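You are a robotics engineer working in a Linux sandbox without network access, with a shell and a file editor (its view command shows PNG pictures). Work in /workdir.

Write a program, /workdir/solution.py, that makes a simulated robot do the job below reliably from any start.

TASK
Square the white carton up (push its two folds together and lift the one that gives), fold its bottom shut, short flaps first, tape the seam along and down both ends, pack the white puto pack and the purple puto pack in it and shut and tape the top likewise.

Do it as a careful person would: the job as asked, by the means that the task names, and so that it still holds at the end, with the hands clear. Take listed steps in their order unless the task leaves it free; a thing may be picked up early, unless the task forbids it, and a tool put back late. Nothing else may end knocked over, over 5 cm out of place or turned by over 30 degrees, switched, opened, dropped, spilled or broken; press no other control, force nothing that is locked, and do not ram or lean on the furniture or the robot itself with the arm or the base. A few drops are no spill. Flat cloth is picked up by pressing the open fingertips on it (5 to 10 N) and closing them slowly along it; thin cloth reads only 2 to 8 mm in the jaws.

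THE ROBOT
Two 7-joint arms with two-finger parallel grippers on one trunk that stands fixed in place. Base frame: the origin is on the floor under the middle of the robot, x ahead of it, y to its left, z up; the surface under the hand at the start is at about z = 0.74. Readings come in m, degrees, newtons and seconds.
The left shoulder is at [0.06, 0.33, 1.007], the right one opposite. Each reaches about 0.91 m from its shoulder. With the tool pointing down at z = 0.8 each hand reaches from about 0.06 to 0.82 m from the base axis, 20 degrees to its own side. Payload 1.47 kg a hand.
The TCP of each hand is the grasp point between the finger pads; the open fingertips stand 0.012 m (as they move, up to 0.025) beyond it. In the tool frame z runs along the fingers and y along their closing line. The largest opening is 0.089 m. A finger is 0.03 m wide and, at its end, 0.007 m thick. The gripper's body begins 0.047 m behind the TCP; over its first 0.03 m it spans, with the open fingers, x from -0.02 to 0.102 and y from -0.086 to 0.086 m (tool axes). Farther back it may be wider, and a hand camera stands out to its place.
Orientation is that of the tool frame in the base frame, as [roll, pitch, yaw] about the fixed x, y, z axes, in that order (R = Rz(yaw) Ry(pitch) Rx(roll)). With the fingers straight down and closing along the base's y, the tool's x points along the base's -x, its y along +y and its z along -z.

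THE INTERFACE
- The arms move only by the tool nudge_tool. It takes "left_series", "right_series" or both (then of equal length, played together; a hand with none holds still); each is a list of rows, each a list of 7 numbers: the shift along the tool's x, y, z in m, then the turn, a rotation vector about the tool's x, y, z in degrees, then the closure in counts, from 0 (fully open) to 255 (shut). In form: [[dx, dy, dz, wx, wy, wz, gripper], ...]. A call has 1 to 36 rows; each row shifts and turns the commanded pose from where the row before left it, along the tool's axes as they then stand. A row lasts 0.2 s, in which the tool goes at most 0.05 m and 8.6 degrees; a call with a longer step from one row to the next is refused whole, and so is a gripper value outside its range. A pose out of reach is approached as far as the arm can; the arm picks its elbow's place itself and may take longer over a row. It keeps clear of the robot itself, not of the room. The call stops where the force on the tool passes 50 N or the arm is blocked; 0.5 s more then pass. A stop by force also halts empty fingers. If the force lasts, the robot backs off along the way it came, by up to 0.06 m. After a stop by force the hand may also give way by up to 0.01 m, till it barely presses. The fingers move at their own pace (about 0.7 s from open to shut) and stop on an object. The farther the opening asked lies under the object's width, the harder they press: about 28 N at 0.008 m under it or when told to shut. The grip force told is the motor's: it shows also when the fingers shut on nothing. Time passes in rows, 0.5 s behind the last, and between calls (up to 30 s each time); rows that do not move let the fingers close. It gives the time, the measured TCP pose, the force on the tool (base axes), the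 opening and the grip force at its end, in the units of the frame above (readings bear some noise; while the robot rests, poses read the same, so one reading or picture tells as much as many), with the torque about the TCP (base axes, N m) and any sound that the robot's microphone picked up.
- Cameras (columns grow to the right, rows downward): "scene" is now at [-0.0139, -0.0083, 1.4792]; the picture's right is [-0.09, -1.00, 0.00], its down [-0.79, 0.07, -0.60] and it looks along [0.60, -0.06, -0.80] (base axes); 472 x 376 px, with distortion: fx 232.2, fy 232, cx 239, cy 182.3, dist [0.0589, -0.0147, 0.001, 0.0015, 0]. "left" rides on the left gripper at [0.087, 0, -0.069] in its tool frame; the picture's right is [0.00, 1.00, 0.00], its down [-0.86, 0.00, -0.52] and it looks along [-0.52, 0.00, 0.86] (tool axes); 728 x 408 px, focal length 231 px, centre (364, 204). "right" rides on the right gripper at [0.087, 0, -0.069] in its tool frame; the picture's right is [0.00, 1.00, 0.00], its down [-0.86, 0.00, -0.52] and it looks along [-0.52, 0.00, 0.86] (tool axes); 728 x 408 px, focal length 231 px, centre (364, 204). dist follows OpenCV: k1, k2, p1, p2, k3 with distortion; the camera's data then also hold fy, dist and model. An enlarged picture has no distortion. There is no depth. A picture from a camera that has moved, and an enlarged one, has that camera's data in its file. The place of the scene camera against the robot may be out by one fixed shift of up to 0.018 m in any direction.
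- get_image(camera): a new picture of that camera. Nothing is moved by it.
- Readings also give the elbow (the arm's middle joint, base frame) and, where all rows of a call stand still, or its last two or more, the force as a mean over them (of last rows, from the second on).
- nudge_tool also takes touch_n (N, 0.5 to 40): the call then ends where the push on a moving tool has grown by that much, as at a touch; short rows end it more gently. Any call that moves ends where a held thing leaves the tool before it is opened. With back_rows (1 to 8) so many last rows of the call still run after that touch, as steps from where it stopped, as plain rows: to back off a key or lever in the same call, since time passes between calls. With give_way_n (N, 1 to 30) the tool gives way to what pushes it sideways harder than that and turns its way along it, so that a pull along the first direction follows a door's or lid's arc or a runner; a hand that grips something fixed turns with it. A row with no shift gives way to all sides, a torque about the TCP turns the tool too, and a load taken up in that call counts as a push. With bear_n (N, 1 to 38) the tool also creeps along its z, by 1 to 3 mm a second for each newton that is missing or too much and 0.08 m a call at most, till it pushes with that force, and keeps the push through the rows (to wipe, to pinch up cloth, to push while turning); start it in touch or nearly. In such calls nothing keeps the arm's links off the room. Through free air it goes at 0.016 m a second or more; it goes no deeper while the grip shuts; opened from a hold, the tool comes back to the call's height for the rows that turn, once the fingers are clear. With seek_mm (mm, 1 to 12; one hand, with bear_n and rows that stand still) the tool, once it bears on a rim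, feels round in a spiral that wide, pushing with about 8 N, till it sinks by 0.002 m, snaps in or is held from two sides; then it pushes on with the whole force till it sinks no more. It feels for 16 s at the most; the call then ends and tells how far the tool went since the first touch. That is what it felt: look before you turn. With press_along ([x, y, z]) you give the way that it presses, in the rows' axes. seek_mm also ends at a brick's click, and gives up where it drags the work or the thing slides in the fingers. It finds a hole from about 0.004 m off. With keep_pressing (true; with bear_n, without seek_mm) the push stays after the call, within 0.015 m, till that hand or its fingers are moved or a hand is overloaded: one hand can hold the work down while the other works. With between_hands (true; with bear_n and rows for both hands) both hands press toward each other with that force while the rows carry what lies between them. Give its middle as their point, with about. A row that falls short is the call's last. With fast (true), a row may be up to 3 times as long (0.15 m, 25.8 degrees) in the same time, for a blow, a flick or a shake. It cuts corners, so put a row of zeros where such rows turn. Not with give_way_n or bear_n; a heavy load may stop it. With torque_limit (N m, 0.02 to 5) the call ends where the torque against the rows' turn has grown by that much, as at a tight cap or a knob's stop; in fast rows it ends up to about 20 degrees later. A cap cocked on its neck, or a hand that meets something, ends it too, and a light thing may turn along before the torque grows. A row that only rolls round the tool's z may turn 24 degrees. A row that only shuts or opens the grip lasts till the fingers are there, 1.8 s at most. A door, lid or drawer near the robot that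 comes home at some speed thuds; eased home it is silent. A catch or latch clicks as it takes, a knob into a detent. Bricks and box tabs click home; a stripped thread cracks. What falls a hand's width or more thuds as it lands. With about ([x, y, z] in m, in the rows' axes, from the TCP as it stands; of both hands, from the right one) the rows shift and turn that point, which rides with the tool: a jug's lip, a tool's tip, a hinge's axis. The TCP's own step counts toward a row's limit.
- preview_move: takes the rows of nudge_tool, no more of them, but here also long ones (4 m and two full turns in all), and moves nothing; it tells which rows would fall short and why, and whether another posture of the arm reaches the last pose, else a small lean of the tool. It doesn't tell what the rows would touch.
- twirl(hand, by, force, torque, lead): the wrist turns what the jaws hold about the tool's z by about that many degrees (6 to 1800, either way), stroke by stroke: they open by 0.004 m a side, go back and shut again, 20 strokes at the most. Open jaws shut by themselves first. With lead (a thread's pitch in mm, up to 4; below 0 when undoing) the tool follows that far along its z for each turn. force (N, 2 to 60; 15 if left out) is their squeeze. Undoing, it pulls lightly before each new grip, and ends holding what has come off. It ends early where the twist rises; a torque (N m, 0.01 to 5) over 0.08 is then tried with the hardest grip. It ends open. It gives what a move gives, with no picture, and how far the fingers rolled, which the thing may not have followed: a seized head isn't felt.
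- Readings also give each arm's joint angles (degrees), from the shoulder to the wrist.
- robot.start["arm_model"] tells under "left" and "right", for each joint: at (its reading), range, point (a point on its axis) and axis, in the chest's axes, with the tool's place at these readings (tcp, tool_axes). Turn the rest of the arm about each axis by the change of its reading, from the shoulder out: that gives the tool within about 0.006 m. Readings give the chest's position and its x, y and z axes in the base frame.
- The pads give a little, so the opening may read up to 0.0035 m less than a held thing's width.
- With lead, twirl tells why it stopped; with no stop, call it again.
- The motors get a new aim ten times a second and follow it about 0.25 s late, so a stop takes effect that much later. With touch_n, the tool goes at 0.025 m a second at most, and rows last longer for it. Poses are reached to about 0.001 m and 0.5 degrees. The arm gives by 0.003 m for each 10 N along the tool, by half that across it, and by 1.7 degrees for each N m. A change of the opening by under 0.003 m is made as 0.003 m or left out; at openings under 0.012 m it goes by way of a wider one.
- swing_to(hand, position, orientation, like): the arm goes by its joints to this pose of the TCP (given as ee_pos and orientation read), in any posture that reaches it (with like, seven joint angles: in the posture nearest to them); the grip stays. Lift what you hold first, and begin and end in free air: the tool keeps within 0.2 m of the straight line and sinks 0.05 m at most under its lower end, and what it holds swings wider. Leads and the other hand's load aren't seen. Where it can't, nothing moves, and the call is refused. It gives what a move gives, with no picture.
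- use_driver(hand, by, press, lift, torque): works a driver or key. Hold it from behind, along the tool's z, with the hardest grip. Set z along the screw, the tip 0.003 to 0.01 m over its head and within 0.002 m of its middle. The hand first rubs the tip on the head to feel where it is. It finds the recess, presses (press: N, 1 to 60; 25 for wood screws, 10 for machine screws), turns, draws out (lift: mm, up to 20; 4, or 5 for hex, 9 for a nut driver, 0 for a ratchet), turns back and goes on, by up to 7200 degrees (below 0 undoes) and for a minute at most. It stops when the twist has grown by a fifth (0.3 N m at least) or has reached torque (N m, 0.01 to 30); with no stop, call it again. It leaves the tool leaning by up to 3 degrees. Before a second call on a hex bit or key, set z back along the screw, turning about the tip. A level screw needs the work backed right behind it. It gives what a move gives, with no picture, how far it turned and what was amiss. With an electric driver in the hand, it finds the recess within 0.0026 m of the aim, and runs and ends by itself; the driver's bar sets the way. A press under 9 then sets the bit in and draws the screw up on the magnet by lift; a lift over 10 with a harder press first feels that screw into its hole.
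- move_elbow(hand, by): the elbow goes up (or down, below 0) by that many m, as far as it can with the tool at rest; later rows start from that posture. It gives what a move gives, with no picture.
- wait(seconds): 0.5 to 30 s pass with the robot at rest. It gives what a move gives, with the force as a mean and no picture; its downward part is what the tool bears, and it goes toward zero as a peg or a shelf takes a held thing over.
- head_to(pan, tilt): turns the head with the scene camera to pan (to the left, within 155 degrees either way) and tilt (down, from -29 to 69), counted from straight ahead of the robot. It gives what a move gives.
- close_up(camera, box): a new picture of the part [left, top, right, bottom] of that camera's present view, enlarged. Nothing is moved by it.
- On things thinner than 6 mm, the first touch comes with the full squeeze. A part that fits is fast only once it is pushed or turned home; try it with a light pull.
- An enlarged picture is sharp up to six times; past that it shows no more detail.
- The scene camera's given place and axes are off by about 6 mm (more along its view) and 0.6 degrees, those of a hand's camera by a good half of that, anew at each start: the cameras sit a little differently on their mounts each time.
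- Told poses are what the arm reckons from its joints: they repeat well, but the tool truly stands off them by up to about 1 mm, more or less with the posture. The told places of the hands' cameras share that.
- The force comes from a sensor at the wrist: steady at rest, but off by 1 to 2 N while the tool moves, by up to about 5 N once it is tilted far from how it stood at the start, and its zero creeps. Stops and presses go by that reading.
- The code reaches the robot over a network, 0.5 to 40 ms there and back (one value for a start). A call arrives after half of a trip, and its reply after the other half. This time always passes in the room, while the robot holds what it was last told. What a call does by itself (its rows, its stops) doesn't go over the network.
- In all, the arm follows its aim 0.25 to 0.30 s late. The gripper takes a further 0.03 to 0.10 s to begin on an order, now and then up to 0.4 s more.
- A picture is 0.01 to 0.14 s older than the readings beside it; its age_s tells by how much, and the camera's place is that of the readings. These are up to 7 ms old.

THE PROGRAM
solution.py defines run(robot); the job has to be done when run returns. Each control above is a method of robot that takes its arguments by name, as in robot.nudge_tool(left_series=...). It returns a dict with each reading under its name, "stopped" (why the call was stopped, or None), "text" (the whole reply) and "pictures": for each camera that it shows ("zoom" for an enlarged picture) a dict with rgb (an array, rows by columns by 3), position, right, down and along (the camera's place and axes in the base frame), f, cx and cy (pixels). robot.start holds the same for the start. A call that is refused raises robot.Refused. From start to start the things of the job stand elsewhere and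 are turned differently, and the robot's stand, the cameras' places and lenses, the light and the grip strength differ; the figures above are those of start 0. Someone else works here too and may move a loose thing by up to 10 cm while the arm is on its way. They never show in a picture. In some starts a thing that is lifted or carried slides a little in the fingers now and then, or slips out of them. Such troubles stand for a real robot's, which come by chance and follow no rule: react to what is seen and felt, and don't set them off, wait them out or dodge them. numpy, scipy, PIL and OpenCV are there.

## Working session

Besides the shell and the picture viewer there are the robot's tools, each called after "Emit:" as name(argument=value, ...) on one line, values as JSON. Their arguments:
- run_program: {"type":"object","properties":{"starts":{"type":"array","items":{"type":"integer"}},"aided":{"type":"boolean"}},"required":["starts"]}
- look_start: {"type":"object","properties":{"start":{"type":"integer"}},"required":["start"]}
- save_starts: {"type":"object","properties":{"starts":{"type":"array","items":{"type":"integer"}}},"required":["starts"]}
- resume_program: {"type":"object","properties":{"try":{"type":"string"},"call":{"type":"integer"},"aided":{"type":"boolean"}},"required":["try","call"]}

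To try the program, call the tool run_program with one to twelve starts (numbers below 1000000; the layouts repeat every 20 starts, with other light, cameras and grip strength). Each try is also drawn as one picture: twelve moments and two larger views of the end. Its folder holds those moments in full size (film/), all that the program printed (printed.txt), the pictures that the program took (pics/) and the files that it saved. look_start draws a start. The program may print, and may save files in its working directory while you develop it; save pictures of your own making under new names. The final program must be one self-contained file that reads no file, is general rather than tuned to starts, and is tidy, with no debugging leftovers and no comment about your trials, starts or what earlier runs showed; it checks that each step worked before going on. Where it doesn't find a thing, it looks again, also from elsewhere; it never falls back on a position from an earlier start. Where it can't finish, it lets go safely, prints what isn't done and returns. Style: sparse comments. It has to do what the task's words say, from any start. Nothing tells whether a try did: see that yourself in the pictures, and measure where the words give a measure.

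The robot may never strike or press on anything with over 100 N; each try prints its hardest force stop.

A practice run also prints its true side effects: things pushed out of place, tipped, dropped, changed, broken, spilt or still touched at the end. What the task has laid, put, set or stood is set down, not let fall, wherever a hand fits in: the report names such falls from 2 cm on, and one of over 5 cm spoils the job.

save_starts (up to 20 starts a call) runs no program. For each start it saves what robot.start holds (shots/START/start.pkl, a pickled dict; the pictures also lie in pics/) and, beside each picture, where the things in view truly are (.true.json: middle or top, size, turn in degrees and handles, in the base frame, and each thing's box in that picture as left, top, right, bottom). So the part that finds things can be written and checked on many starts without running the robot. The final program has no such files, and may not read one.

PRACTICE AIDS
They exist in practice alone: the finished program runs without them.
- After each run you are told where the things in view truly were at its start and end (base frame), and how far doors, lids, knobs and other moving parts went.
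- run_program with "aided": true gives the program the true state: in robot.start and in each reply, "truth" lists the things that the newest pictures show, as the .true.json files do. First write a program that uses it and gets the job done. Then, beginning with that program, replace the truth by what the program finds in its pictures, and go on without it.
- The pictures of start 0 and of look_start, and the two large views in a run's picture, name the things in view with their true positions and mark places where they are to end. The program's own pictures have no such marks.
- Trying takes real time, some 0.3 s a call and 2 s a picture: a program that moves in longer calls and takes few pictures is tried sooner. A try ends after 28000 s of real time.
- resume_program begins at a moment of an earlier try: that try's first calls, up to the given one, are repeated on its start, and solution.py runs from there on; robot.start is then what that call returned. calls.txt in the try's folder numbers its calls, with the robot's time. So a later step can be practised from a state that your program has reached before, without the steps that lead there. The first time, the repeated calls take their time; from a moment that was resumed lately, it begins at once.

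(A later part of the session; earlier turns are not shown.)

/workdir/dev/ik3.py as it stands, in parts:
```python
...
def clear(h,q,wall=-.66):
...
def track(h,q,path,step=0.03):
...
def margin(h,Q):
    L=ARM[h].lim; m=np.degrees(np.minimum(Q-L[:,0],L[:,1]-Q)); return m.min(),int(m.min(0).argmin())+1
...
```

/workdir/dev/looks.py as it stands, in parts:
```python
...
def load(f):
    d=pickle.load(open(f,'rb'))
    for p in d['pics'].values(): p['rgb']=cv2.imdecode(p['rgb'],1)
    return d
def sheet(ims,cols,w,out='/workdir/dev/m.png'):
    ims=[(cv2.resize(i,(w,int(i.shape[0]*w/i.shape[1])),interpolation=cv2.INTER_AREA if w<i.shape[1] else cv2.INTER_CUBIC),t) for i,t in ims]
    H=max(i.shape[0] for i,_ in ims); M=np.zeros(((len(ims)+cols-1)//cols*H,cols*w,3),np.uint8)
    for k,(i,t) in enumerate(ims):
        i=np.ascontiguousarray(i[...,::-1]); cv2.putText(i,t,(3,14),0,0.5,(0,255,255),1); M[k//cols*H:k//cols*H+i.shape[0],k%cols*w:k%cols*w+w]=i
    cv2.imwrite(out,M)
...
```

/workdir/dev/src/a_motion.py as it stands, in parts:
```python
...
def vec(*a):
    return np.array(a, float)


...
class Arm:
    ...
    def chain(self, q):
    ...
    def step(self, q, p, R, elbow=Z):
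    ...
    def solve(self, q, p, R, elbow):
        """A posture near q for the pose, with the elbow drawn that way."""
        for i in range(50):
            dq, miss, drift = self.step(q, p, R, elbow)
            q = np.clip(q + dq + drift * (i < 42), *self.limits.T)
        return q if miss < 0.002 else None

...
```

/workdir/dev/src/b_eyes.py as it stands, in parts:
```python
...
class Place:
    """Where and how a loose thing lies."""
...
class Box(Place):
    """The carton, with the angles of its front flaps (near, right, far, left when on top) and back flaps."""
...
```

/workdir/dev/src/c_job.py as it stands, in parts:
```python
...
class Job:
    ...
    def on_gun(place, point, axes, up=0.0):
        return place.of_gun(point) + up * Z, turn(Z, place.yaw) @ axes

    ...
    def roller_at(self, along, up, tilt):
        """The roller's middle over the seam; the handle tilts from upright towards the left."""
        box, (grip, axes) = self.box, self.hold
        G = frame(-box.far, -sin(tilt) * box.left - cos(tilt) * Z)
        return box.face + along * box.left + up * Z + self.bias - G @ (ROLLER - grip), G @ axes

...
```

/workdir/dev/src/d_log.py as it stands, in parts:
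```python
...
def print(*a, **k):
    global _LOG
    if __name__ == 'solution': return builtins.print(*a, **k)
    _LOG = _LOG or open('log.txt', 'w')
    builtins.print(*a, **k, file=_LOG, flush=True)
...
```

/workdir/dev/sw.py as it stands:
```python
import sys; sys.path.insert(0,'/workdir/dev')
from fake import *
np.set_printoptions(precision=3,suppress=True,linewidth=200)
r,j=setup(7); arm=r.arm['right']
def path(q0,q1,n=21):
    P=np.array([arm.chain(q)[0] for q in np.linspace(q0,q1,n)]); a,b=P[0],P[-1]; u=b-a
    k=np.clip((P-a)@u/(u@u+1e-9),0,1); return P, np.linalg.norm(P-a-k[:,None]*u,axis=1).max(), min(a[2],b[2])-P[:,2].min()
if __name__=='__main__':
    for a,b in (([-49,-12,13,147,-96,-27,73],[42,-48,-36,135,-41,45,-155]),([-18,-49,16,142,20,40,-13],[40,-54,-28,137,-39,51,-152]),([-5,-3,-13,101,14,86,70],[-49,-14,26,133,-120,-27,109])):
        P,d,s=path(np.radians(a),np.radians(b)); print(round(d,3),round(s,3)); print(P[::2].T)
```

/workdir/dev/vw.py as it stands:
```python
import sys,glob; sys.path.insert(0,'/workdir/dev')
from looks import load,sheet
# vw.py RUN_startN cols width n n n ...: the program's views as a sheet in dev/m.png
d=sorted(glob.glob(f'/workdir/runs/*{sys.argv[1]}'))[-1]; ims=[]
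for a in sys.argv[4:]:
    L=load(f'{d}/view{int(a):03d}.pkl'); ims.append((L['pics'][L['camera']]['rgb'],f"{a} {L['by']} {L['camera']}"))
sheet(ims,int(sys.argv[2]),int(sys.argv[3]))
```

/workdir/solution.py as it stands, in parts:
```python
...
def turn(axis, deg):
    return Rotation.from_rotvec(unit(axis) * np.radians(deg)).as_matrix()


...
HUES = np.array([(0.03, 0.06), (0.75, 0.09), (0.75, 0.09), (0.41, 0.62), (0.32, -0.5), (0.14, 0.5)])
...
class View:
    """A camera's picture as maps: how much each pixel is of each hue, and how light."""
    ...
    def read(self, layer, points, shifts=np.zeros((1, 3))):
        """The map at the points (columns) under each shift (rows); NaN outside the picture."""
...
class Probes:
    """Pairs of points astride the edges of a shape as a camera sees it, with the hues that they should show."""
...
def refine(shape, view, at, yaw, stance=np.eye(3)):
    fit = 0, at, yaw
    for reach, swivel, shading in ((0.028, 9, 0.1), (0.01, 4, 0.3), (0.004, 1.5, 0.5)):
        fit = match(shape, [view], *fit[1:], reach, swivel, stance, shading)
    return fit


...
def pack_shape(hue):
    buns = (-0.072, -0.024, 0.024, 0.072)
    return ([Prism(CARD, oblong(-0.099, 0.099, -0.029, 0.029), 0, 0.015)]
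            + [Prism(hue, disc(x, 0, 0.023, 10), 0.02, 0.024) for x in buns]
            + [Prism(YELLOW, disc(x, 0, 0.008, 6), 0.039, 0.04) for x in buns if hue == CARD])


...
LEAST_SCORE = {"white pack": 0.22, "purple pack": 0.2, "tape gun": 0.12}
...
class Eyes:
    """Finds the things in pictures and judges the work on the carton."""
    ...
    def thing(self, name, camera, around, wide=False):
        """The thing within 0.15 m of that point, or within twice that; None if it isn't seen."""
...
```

```bash
cd /workdir && cat > /tmp/a.py <<'E'
import sys; sys.path.insert(0,'/workdir/dev')
from sw import *
from multiprocessing import Pool
def tilt(q0,q1):
    z=np.array([arm.chain(q)[1][:,2] for q in np.linspace(q0,q1,11)]); return np.degrees(np.arccos(np.clip(z@z[0],-1,1))).max()
def family(q,pose,n=14):
    out=[]
    for sg in (1,-1):
        k=q.copy(); prev=None
        for i in range(n):
            at,tool,points,axes=arm.chain(k); J=np.vstack([np.cross(axes,at-points).T,axes.T]); v=np.linalg.svd(J)[2][-1]
            v=v*np.sign(v@prev) if prev is not None else v*sg*np.sign(v[0]); prev=v
            k=k+.22*v
            for _ in range(5): k=k+arm.step(k,*pose)[0]
            out.append(k)
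        if sg==1: out=out[::-1]+[q]
    return out
def ev(a):
    sx,x,y,yaw,wall=a
    j.box=M.Box(M.vec(sx,-.16),0,'inverted'); j.bias=np.zeros(3); j.hold=M.HANDLE,M.HELD
    g=M.Place(M.vec(x,y),yaw); on=lambda up:j.on_gun(g,*j.hold,up)
    tp=j.roller_at(-M.END-.06,.04,-2); qt=arm.solve(np.radians(M.TAPING_POSTURE),*tp,0*M.Z)
    out=[]
    for q in family(arm.solve(np.radians([-45,15,22,145,135,25,-160]),*on(0),0*M.Z),on(0),7):
        if ik3.margin('right',q[None])[0]<0: continue
        Q,w=ik3.track('right',q,[on(.09),(M.vec(sx+.02,-.42,.74+.26),M.HELD)],.02); Q=np.vstack([q,Q])
        m=ik3.margin('right',Q); c=min(ik3.clear('right',k,wall) for k in Q[::2]); dq=np.degrees(abs(np.diff(Q,axis=0)).max())
        out.append((round(tilt(Q[-1],qt)),round(m[0]),m[1],round(c[0],3),c[1],round(dq),np.degrees(q).round().astype(int).tolist(),np.degrees(Q[-1]).round().astype(int).tolist(),arm.chain(q)[2][3].round(2)))
    return a,out
if __name__=='__main__':
  with Pool(2) as P:
    for a,o in P.imap(ev,[(.41,.49,-.455,3,-.635),(.41,.49,-.5,3,-.68),(.5,.58,-.455,3,-.635),(.5,.58,-.5,3,-.68)]):
        print(a)
        for l in o[:14]: print('  ',*l)
E
python3 /tmp/a.py
```

```text
(0.41, 0.49, -0.455, 3, -0.635)
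   46 19 7 0.068 el-wall 10 [15, 10, -41, 155, 133, 36, -156] [47, -46, -39, 148, 118, -35, -132] [ 0.15 -0.34  1.29]
   12 14 4 0.081 fore-base 31 [6, 9, -33, 154, 134, 35, -157] [-22, -45, 10, 166, 53, 20, -57] [ 0.15 -0.35  1.29]
   12 14 4 0.081 fore-base 20 [-3, 8, -24, 154, 134, 34, -158] [-20, -45, 8, 166, 51, 19, -55] [ 0.15 -0.36  1.29]
   12 14 4 0.083 fore-base 16 [-12, 8, -15, 154, 134, 33, -160] [-22, -45, 10, 166, 53, 20, -57] [ 0.14 -0.36  1.29]
   12 14 7 0.085 fore-base 14 [-21, 7, -7, 154, 134, 32, -161] [-25, -46, 13, 166, 56, 21, -59] [ 0.14 -0.37  1.29]
   11 13 7 0.088 fore-base 12 [-30, 7, 2, 154, 135, 31, -162] [-29, -46, 16, 165, 60, 24, -62] [ 0.14 -0.37  1.29]
   11 12 7 0.091 fore-base 10 [-39, 8, 11, 153, 135, 30, -163] [-33, -47, 20, 164, 65, 27, -64] [ 0.14 -0.38  1.29]
   11 11 7 0.094 fore-base 9 [-48, 8, 20, 153, 136, 30, -164] [-39, -48, 24, 164, 69, 30, -67] [ 0.13 -0.39  1.29]
   11 9 7 0.092 el-mast 8 [-57, 9, 28, 153, 136, 29, -166] [-44, -50, 29, 163, 72, 35, -69] [ 0.13 -0.39  1.29]
   11 7 7 0.07 el-mast 9 [-66, 10, 37, 153, 137, 27, -168] [-50, -53, 32, 163, 75, 39, -71] [ 0.13 -0.4   1.29]
   10 5 7 0.05 el-mast 10 [-74, 11, 45, 152, 138, 26, -170] [-55, -55, 36, 163, 78, 43, -72] [ 0.12 -0.41  1.29]
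   10 1 7 0.034 el-mast 13 [-83, 14, 53, 152, 139, 24, -174] [-60, -58, 39, 162, 81, 48, -73] [ 0.11 -0.42  1.28]
(0.41, 0.49, -0.5, 3, -0.68)
   12 14 4 0.083 fore-base 16 [9, 14, -44, 151, 124, 40, -151] [-20, -45, 8, 166, 50, 18, -55] [ 0.17 -0.35  1.28]
   12 14 4 0.084 fore-base 14 [1, 12, -35, 151, 124, 38, -152] [-20, -45, 8, 166, 51, 19, -55] [ 0.16 -0.36  1.28]
   12 15 4 0.086 fore-base 13 [-8, 11, -26, 151, 124, 37, -154] [-22, -45, 10, 166, 53, 20, -57] [ 0.16 -0.37  1.29]
   12 15 4 0.088 fore-base 11 [-17, 11, -18, 150, 124, 35, -155] [-24, -45, 12, 166, 56, 21, -59] [ 0.15 -0.38  1.29]
   11 16 4 0.09 fore-base 10 [-26, 10, -9, 150, 124, 34, -156] [-28, -46, 15, 165, 59, 23, -61] [ 0.15 -0.38  1.29]
   11 16 4 0.093 fore-base 9 [-35, 10, 0, 150, 124, 33, -157] [-32, -47, 19, 165, 63, 26, -64] [ 0.15 -0.39  1.29]
   11 17 7 0.096 fore-base 8 [-44, 10, 9, 150, 125, 31, -158] [-37, -48, 23, 164, 67, 29, -66] [ 0.14 -0.4   1.29]
   11 15 7 0.087 el-mast 8 [-53, 11, 17, 149, 125, 30, -160] [-43, -50, 27, 164, 71, 33, -69] [ 0.14 -0.4   1.29]
   11 14 7 0.065 el-mast 7 [-61, 12, 26, 149, 125, 29, -161] [-49, -52, 31, 163, 75, 38, -71] [ 0.13 -0.41  1.28]
   10 12 7 0.045 el-mast 7 [-70, 13, 35, 149, 126, 27, -163] [-54, -55, 35, 163, 78, 43, -72] [ 0.12 -0.42  1.28]
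   10 9 7 0.027 el-mast 8 [-79, 15, 43, 148, 127, 25, -166] [-59, -58, 38, 162, 80, 48, -73] [ 0.12 -0.43  1.28]
   11 6 7 0.013 el-mast 10 [-87, 18, 51, 147, 128, 22, -169] [-64, -61, 41, 162, 83, 53, -74] [ 0.11 -0.45  1.28]
   15 1 7 0.103 hand-wall 26 [-94, 21, 57, 146, 130, 19, -174] [-146, 39, 146, 144, 136, -27, -150] [ 0.1  -0.47  1.27]
(0.5, 0.58, -0.455, 3, -0.635)
   11 29 4 0.103 hand-wall 22 [18, 22, -38, 140, 134, 34, -144] [-3, -22, -3, 152, 47, 5, -52] [ 0.21 -0.31  1.26]
   11 28 7 0.103 hand-wall 19 [10, 20, -29, 139, 135, 32, -147] [-5, -22, -2, 152, 49, 5, -53] [ 0.21 -0.33  1.27]
   11 25 7 0.103 hand-wall 16 [1, 19, -21, 139, 136, 30, -150] [-7, -22, 1, 152, 52, 6, -56] [ 0.2  -0.35  1.27]
   11 22 7 0.103 hand-wall 14 [-7, 18, -13, 138, 137, 28, -153] [-12, -22, 5, 151, 56, 7, -59] [ 0.2  -0.36  1.27]
   11 19 7 0.103 hand-wall 12 [-16, 18, -4, 138, 138, 26, -156] [-18, -22, 11, 150, 61, 9, -62] [ 0.19 -0.37  1.27]
   10 16 7 0.103 hand-wall 11 [-25, 18, 4, 137, 139, 25, -159] [-25, -22, 18, 149, 65, 12, -66] [ 0.19 -0.39  1.27]
   10 13 7 0.103 hand-wall 10 [-33, 19, 12, 137, 140, 23, -162] [-33, -23, 25, 149, 70, 14, -69] [ 0.19 -0.4   1.27]
   9 9 7 0.103 hand-wall 9 [-42, 20, 21, 136, 142, 21, -166] [-42, -25, 33, 148, 74, 18, -71] [ 0.18 -0.41  1.27]
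   8 4 7 0.103 hand-wall 9 [-50, 21, 28, 135, 144, 19, -171] [-52, -28, 41, 148, 79, 23, -74] [ 0.17 -0.43  1.26]
(0.5, 0.58, -0.5, 3, -0.68)
   11 29 4 0.103 hand-wall 16 [13, 25, -40, 137, 127, 38, -140] [-3, -22, -3, 152, 47, 5, -52] [ 0.22 -0.33  1.26]
   12 29 4 0.103 hand-wall 15 [5, 23, -31, 137, 127, 35, -143] [-5, -22, -1, 152, 49, 6, -54] [ 0.22 -0.34  1.26]
   11 29 7 0.103 hand-wall 13 [-3, 21, -23, 136, 127, 33, -146] [-8, -22, 2, 151, 53, 6, -57] [ 0.21 -0.36  1.26]
   11 27 7 0.103 hand-wall 12 [-12, 20, -14, 135, 127, 30, -148] [-13, -22, 7, 151, 57, 8, -60] [ 0.2  -0.37  1.26]
   11 24 7 0.103 hand-wall 10 [-21, 20, -6, 135, 128, 28, -151] [-19, -22, 13, 150, 62, 10, -63] [ 0.2  -0.39  1.26]
   10 22 7 0.103 hand-wall 9 [-29, 20, 3, 134, 128, 26, -153] [-26, -22, 19, 149, 66, 12, -66] [ 0.19 -0.4   1.26]
   9 19 7 0.103 hand-wall 8 [-38, 21, 11, 134, 129, 24, -156] [-35, -24, 27, 149, 71, 15, -69] [ 0.19 -0.41  1.26]
   9 16 7 0.103 hand-wall 8 [-46, 22, 20, 133, 130, 22, -159] [-44, -26, 34, 148, 75, 19, -72] [ 0.18 -0.43  1.26]
   8 12 7 0.103 hand-wall 7 [-54, 23, 28, 133, 132, 19, -163] [-53, -29, 42, 148, 79, 24, -74] [ 0.17 -0.44  1.26]
   7 7 7 0.103 hand-wall 9 [-62, 25, 35, 132, 134, 16, -168] [-64, -34, 50, 147, 84, 31, -75] [ 0.16 -0.46  1.25]
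   6 0 7 0.099 el-wall 11 [-68, 28, 42, 130, 137, 14, -175] [-117, 30, 123, 133, 118, -27, -132] [ 0.16 -0.48  1.25]
```

```bash
cd /workdir && cat > /tmp/a.py <<'E'
import sys; sys.path.insert(0,'/workdir/dev')
from sw import *
def tilt(q0,q1):
    z=np.array([arm.chain(q)[1][:,2] for q in np.linspace(q0,q1,11)]); return np.degrees(np.arccos(np.clip(z@z[0],-1,1))).max()
for dx,ry,rz in ((.02,-.42,.26),(0,-.38,.30),(0,-.38,.34),(0,-.35,.34),(.02,-.38,.38),(0,-.35,.40)):
  o=[]
  for sx,x,y,yaw,wall in [(.41,.49,-.455,3,-.635),(.41,.49,-.5,3,-.68),(.5,.49,-.5,3,-.68),(.5,.58,-.455,3,-.635),(.5,.58,-.5,3,-.68)]:
    j.bias=np.zeros(3); j.hold=M.HANDLE,M.HELD
    g=M.Place(M.vec(x,y),yaw); on=lambda up:j.on_gun(g,*j.hold,up)
    q=arm.solve(np.radians([-30,14,2,143,130,27,-157]),*on(0),0*M.Z)
    Q,w=ik3.track('right',q,[on(.09),(M.vec(sx+dx,ry,.74+rz),M.HELD)],.02); Q=np.vstack([q,Q]); t=[]
    for st in ('inverted','upright'):
        j.box=M.Box(M.vec(sx,-.16),0,st); tp=j.roller_at(-M.END-.06,.04,-2); qt=arm.solve(np.radians(M.TAPING_POSTURE),*tp,0*M.Z); t+=[round(tilt(Q[-1],qt)),round(tilt(qt,Q[-1]))]
    m=ik3.margin('right',Q); c=min(ik3.clear('right',k,wall) for k in Q[::2])
    o.append(f'{t} J{m[1]}:{m[0]:.0f} {c[0]:.2f}')
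  print(dx,ry,rz,*o,sep=' | '); print('     ',np.degrees(Q[-1]).round())
E
python3 /tmp/a.py
```

```text
0.02 | -0.42 | 0.26 | [11, 9, 9, 6] J7:13 0.09 | [11, 9, 9, 6] J4:16 0.09 | [10, 9, 6, 5] J7:18 0.10 | [10, 9, 6, 5] J7:16 0.10 | [10, 9, 6, 5] J7:22 0.10
      [-27. -22.  20. 149.  66.  12. -66.]
0 | -0.38 | 0.3 | [8, 6, 6, 3] J4:12 0.07 | [8, 6, 6, 3] J4:13 0.08 | [8, 6, 4, 3] J7:18 0.10 | [8, 6, 4, 3] J7:16 0.10 | [8, 6, 4, 3] J7:22 0.10
      [-32. -35.  27. 152.  56.  21. -50.]
0 | -0.38 | 0.34 | [6, 3, 5, 3] J7:13 0.08 | [6, 3, 5, 3] J4:15 0.07 | [5, 4, 3, 3] J7:18 0.10 | [5, 4, 3, 3] J7:16 0.10 | [5, 4, 3, 3] J7:22 0.10
      [-36. -39.  26. 148.  50.  29. -44.]
0 | -0.35 | 0.34 | [6, 3, 4, 3] J4:12 0.07 | [6, 3, 4, 3] J4:14 0.06 | [5, 5, 3, 3] J7:18 0.10 | [5, 5, 3, 3] J7:16 0.10 | [5, 5, 3, 3] J7:22 0.10
      [-35. -42.  30. 149.  50.  28. -39.]
0.02 | -0.38 | 0.38 | [5, 3, 4, 3] J7:13 0.08 | [5, 3, 4, 3] J7:18 0.06 | [3, 3, 3, 3] J7:18 0.10 | [3, 3, 3, 3] J7:16 0.10 | [3, 3, 3, 3] J7:22 0.10
      [-38. -37.  27. 140.  45.  33. -40.]
0 | -0.35 | 0.4 | [4, 3, 4, 3] J7:13 0.07 | [4, 3, 4, 3] J4:16 0.05 | [3, 3, 3, 4] J7:18 0.09 | [3, 3, 3, 4] J7:16 0.10 | [3, 3, 3, 4] J7:22 0.10
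      [-39. -44.  28. 141.  44.  38. -35.]
```

```bash
cd /workdir && python3 dev/vw.py 061_start34 2 600 4 14 15 16
```

```text
(no output)
```

View /workdir/dev/m.png

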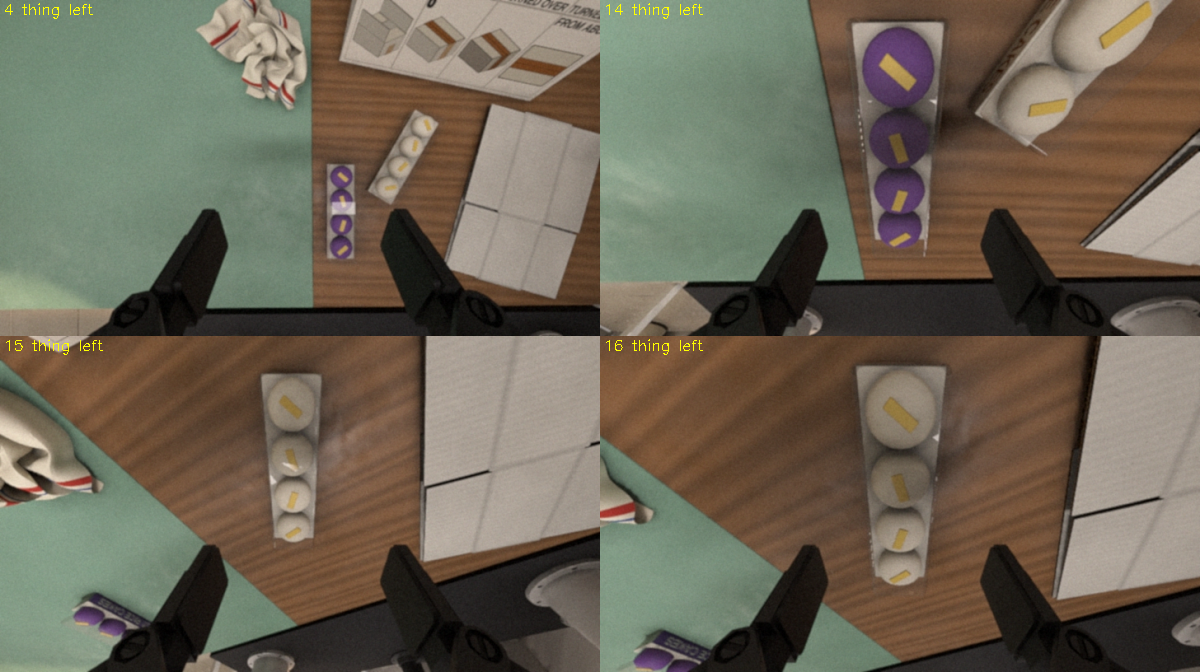

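```bash
cd /workdir && ls shots | tr '\n' ' '; cat > /tmp/a.py <<'E'
import sys; sys.path.insert(0,'/workdir/dev'); sys.path.insert(0,'/workdir')
import solution as M, pickle, glob, cv2, numpy as np
from looks import load
np.set_printoptions(precision=2,suppress=True,linewidth=200)
def hues(rgb):
    log=np.log(cv2.GaussianBlur(np.float32(rgb),(0,0),.8)+6); return np.dstack([log[...,0]-log[...,1],log[...,1]-log[...,2]]),log
def mode(h,c,r=.12,n=5):
    for _ in range(n):
        m=np.linalg.norm(h-c,axis=1)<r
        if m.sum()<50: return c*np.nan,0
        c=h[m].mean(0)
    return c,m.mean()
def one(rgb):
    h,log=hues(rgb); lit=log.max(2)>3.6; h=h[lit]
    w,f=mode(h,M.WOOD); c,g=mode(h,M.HUES[0],.07)
    return w,round(float(f),2),c,round(float(g),2),w-c
W=[]
for d in sorted(glob.glob('shots/*'),key=lambda s:int(s.split('/')[1])):
    S=pickle.load(open(d+'/start.pkl','rb'))
    for c in ('left','right','scene'):
        o=one(S['pictures'][c]['rgb']); W.append(np.r_[o[0],o[2],o[4]])
W=np.array(W)
for k,c in enumerate(('left','right','scene')): print(c,np.nanmean(W[k::3],0),np.nanstd(W[k::3],0),np.nanmin(W[k::3],0),np.nanmax(W[k::3],0))
for r in (34,25,20,27):
  for v in (4,7,16):
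    L=load(f'runs/061_start{r}/view{v:03d}.pkl'); print(r,v,L['camera'],*one(L['pics'][L['camera']]['rgb']))
E
python3 /tmp/a.py
```

```text
0 1 10 11 12 13 14 15 16 17 18 19 2 3 4 5 6 7 8 9 left [0.3  0.34 0.05 0.07 0.25 0.26] [0.03 0.03 0.03 0.03 0.01 0.01] [0.25 0.27 0.   0.02 0.24 0.24] [0.34 0.4  0.1  0.14 0.26 0.28]
right [0.29 0.33 0.06 0.07 0.24 0.26] [0.03 0.03 0.04 0.04 0.02 0.02] [ 0.22  0.28 -0.03  0.02  0.17  0.17] [0.35 0.42 0.11 0.15 0.25 0.29]
scene [0.24 0.28 0.04 0.04 0.2  0.23] [0.09 0.1  0.04 0.03 0.12 0.13] [ 0.06  0.08 -0.02 -0.02 -0.01  0.  ] [0.34 0.37 0.12 0.11 0.28 0.33]
34 4 left [0.32 0.34] 0.18 [0.07 0.08] 0.28 [0.25 0.26]
34 7 right [0.3  0.32] 0.38 [0.08 0.07] 0.53 [0.23 0.26]
34 16 left [0.31 0.32] 0.48 [0.07 0.07] 0.26 [0.24 0.25]
25 4 left [0.27 0.33] 0.15 [0.01 0.05] 0.28 [0.26 0.28]
25 7 right [0.31 0.33] 0.36 [0.08 0.06] 0.54 [0.23 0.27]
25 16 left [0.24 0.27] 0.37 [0.01 0.04] 0.25 [0.23 0.23]
20 4 left [0.24 0.3 ] 0.18 [-0.01  0.03] 0.35 [0.26 0.27]
20 7 right [0.24 0.27] 0.39 [0.01 0.01] 0.53 [0.23 0.26]
20 16 left [0.2  0.21] 0.34 [-0.01  0.02] 0.38 [0.21 0.2 ]
27 4 left [0.3  0.38] 0.22 [0.04 0.09] 0.4 [0.26 0.29]
27 7 right [0.32 0.36] 0.31 [0.09 0.1 ] 0.62 [0.23 0.26]
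27 16 left [0.28 0.35] 0.25 [0.04 0.09] 0.18 [0.24 0.26]
```

```bash
cd /workdir && cat > dev/tt.py <<'E'
"""Scores of every loose thing in saved 'thing' views: true hits against false ones."""
import sys; sys.path.insert(0,'/workdir/dev'); sys.path.insert(0,'/workdir')
import solution as M, glob, numpy as np, importlib
from looks import load
from multiprocessing import Pool
np.set_printoptions(precision=3,suppress=True,linewidth=200)
TN={'white pack':'white puto pack','purple pack':'purple puto pack','tape gun':'red tape gun'}
def one(f):
    L=load(f)
    if L['by']!='thing': return []
    p=L['pics'][L['camera']]; E=M.Eyes(None); v=M.View(p); E.view=lambda c:v
    for k in M.LEAST_SCORE: M.LEAST_SCORE[k]=0
    h=p['position'][2]-.74; along=np.array(p['along']); at=np.array(p['position'])+along*h/-along[2]; out=[]
    for n in NAMES:
        r=M.Eyes.thing.__closure__[0].cell_contents(E,n,'',at,wide=h>.33) if M.Eyes.thing.__closure__ else E.thing(n,'',at,wide=h>.33)
        t=L['truth'].get(TN[n]); e=np.linalg.norm((r.centre-t['centre'])[:2]) if t and r else 9
        out.append((n,round(h,2),round(float(r.score if r else 0),2),round(e,3),TN[n] in L['fresh'] and np.linalg.norm((at-t['centre'])[:2])<.12,f[5:16]+f[-7:-4]))
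    return out
NAMES=[n for n in TN if n[0] in sys.argv[1]]
if __name__=='__main__':
    fs=[f for a in sys.argv[2:] for f in sorted(glob.glob(f'runs/{a}*/view*.pkl'))]
    with Pool(2) as P: R=[x for o in P.map(one,fs) for x in o]
    for n in NAMES:
        for lo,hi in ((0,.2),(.2,.3),(.3,.6)):
            S=[r for r in R if r[0]==n and lo<=r[1]<hi]
            print(n,lo,'true',sorted(r[2] for r in S if r[3]<.02)[:6],'false',[(r[2],r[5]) for r in sorted((r for r in S if r[3]>=.02),key=lambda r:-r[2])[:4]],'missed',[(r[2],r[3],r[5]) for r in S if r[4] and r[3]>=.02][:5])
E
python3 - <<'E'
import sys; sys.path.insert(0,'/workdir')
import solution as M
print([c.cell_contents for c in M.Eyes.thing.__closure__])
E
```

```text
[<function Eyes.thing at 0x7f402c3f2160>, 'thing']
```

```bash
cd /workdir && time python3 dev/tt.py wp 061_start34 061_start25 061_start20
```

```text
multiprocessing.pool.RemoteTraceback: 
"""
Traceback (most recent call last):
  File "/workdir/dev/tt.py", line 15, in one
    r=M.Eyes.thing.__closure__[0].cell_contents(E,n,'',at,wide=h>.33) if M.Eyes.thing.__closure__ else E.thing(n,'',at,wide=h>.33)
      ~~~~~~~~~~~~~~~~~~~~~~~~~~~~~~~~~~~~~~~~~^^^^^^^^^^^^^^^^^^^^^^
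  File "/workdir/solution.py", line 552, in thing
    for offset in [(0, 0)] + wide * list(itertools.product((-0.14, 0.14), repeat=2)):
                             ~~~~~^~~~~~~~~~~~~~~~~~~~~~~~~~~~~~~~~~~~~~~~~~~~~~~~~~
TypeError: can't multiply sequence by non-int of type 'numpy.bool'
"""

The above exception was the direct cause of the following exception:

Traceback (most recent call last):
  File "/workdir/dev/tt.py", line 22, in <module>
    with Pool(2) as P: R=[x for o in P.map(one,fs) for x in o]
                                     ~~~~~^^^^^^^^
TypeError: can't multiply sequence by non-int of type 'numpy.bool'

real	0m1.274s
user	0m1.744s
sys	0m0.256s
```

```bash
cd /workdir && sed -i 's/wide=h>.33/wide=bool(h>.33)/g' dev/tt.py && time python3 dev/tt.py wp 061_start34 061_start25 061_start20
```

```text
white pack 0 true [0.14, 0.19, 0.19, 0.2, 0.2, 0.2] false [(0.07, '061_start25014')] missed []
white pack 0.2 true [0.17, 0.27, 0.28, 0.28, 0.28, 0.28] false [(0.26, '061_start25013')] missed []
white pack 0.3 true [0.41, 0.41, 0.42, 0.42, 0.42, 0.42] false [(0.35, '061_start25004'), (0.27, '061_start20011'), (0.27, '061_start20092'), (0.26, '061_start20012')] missed []
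purple pack 0 true [0.26, 0.47, 0.49] false [(0.07, '061_start34019'), (0.07, '061_start34094'), (0.07, '061_start34100'), (0.06, '061_start34016')] missed []
purple pack 0.2 true [0.37, 0.59, 0.63] false [(0.08, '061_start34030'), (0.08, '061_start34036'), (0.08, '061_start34081'), (0.08, '061_start25016')] missed []
purple pack 0.3 true [0.37, 0.43, 0.65, 0.65, 0.77, 0.78] false [(0.3, '061_start34068'), (0.3, '061_start34098'), (0.29, '061_start34017'), (0.29, '061_start34071')] missed []
real	1m31.979s
user	2m51.421s
sys	0m1.561s
```

```bash
cd /workdir && cat > /tmp/a.py <<'E'
import sys; sys.path.insert(0,'/workdir/dev'); sys.path.insert(0,'/workdir')
import solution as M, glob, numpy as np, cv2
from looks import load,sheet
np.set_printoptions(precision=2,suppress=True,linewidth=200)
ims=[]
for r,n in ((34,16),(20,16),(20,11)):
    L=load(f'runs/061_start{r}/view{n:03d}.pkl'); p=L['pics'][L['camera']]; v=M.View(p)
    g=lambda m:np.uint8(np.dstack([m]*3)*255)
    ims+=[(p['rgb'],f'{r} {n}'),(g(v.maps[M.CARD]),'card'),(g(v.maps[M.YELLOW]),'yellow')]
    if n==11: continue
    t=L['truth']['white puto pack']; at=M.vec(*t['centre'][:2],.74); R=M.turn(M.Z,t['yaw'])
    _,at,yaw=M.refine(M.pack_shape(M.CARD),v,at,t['yaw']); R=M.turn(M.Z,yaw)
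    P=M.Probes(M.pack_shape(M.CARD),R.T@(v.origin-at),.002,.006); rd=lambda h,x:v.read(h,x@R.T,at[None])
    print([(h,len(i),np.nanmean(rd(h,i)).round(2),np.nanmean(rd(h,o)).round(2)) for h,i,o in P.borders],[(h,len(i),np.nanmean(rd(h,i)).round(2)) for h,i in P.fills])
    h,log=np.log(np.float32(p['rgb'])+6),0
    for y in (60,110,150,200,260): print(y,(lambda a:np.array([a[0]-a[1],a[1]-a[2]]))(h[y-3:y+3,335:345].mean((0,1))),end='; ')
    print()
sheet(ims,3,420)
E
python3 /tmp/a.py
```

```text
[(np.int64(0), 164, np.float32(0.63), np.float32(0.41)), (np.int64(5), 71, np.float32(0.53), np.float32(0.23))] [(np.int64(0), 141, np.float32(0.63)), (np.int64(5), 5, np.float32(0.84))]
60 [0.11 0.17]; 110 [0.09 0.15]; 150 [0.1  0.17]; 200 [0.08 0.12]; 260 [0.07 0.09]; 
[(np.int64(0), 164, np.float32(0.83), np.float32(0.46)), (np.int64(5), 71, np.float32(0.68), np.float32(0.25))] [(np.int64(0), 140, np.float32(0.93)), (np.int64(5), 5, np.float32(0.66))]
60 [0.   0.06]; 110 [-0.01  0.05]; 150 [-0.    0.07]; 200 [-0.01  0.03]; 260 [-0.01  0.03]; 
```

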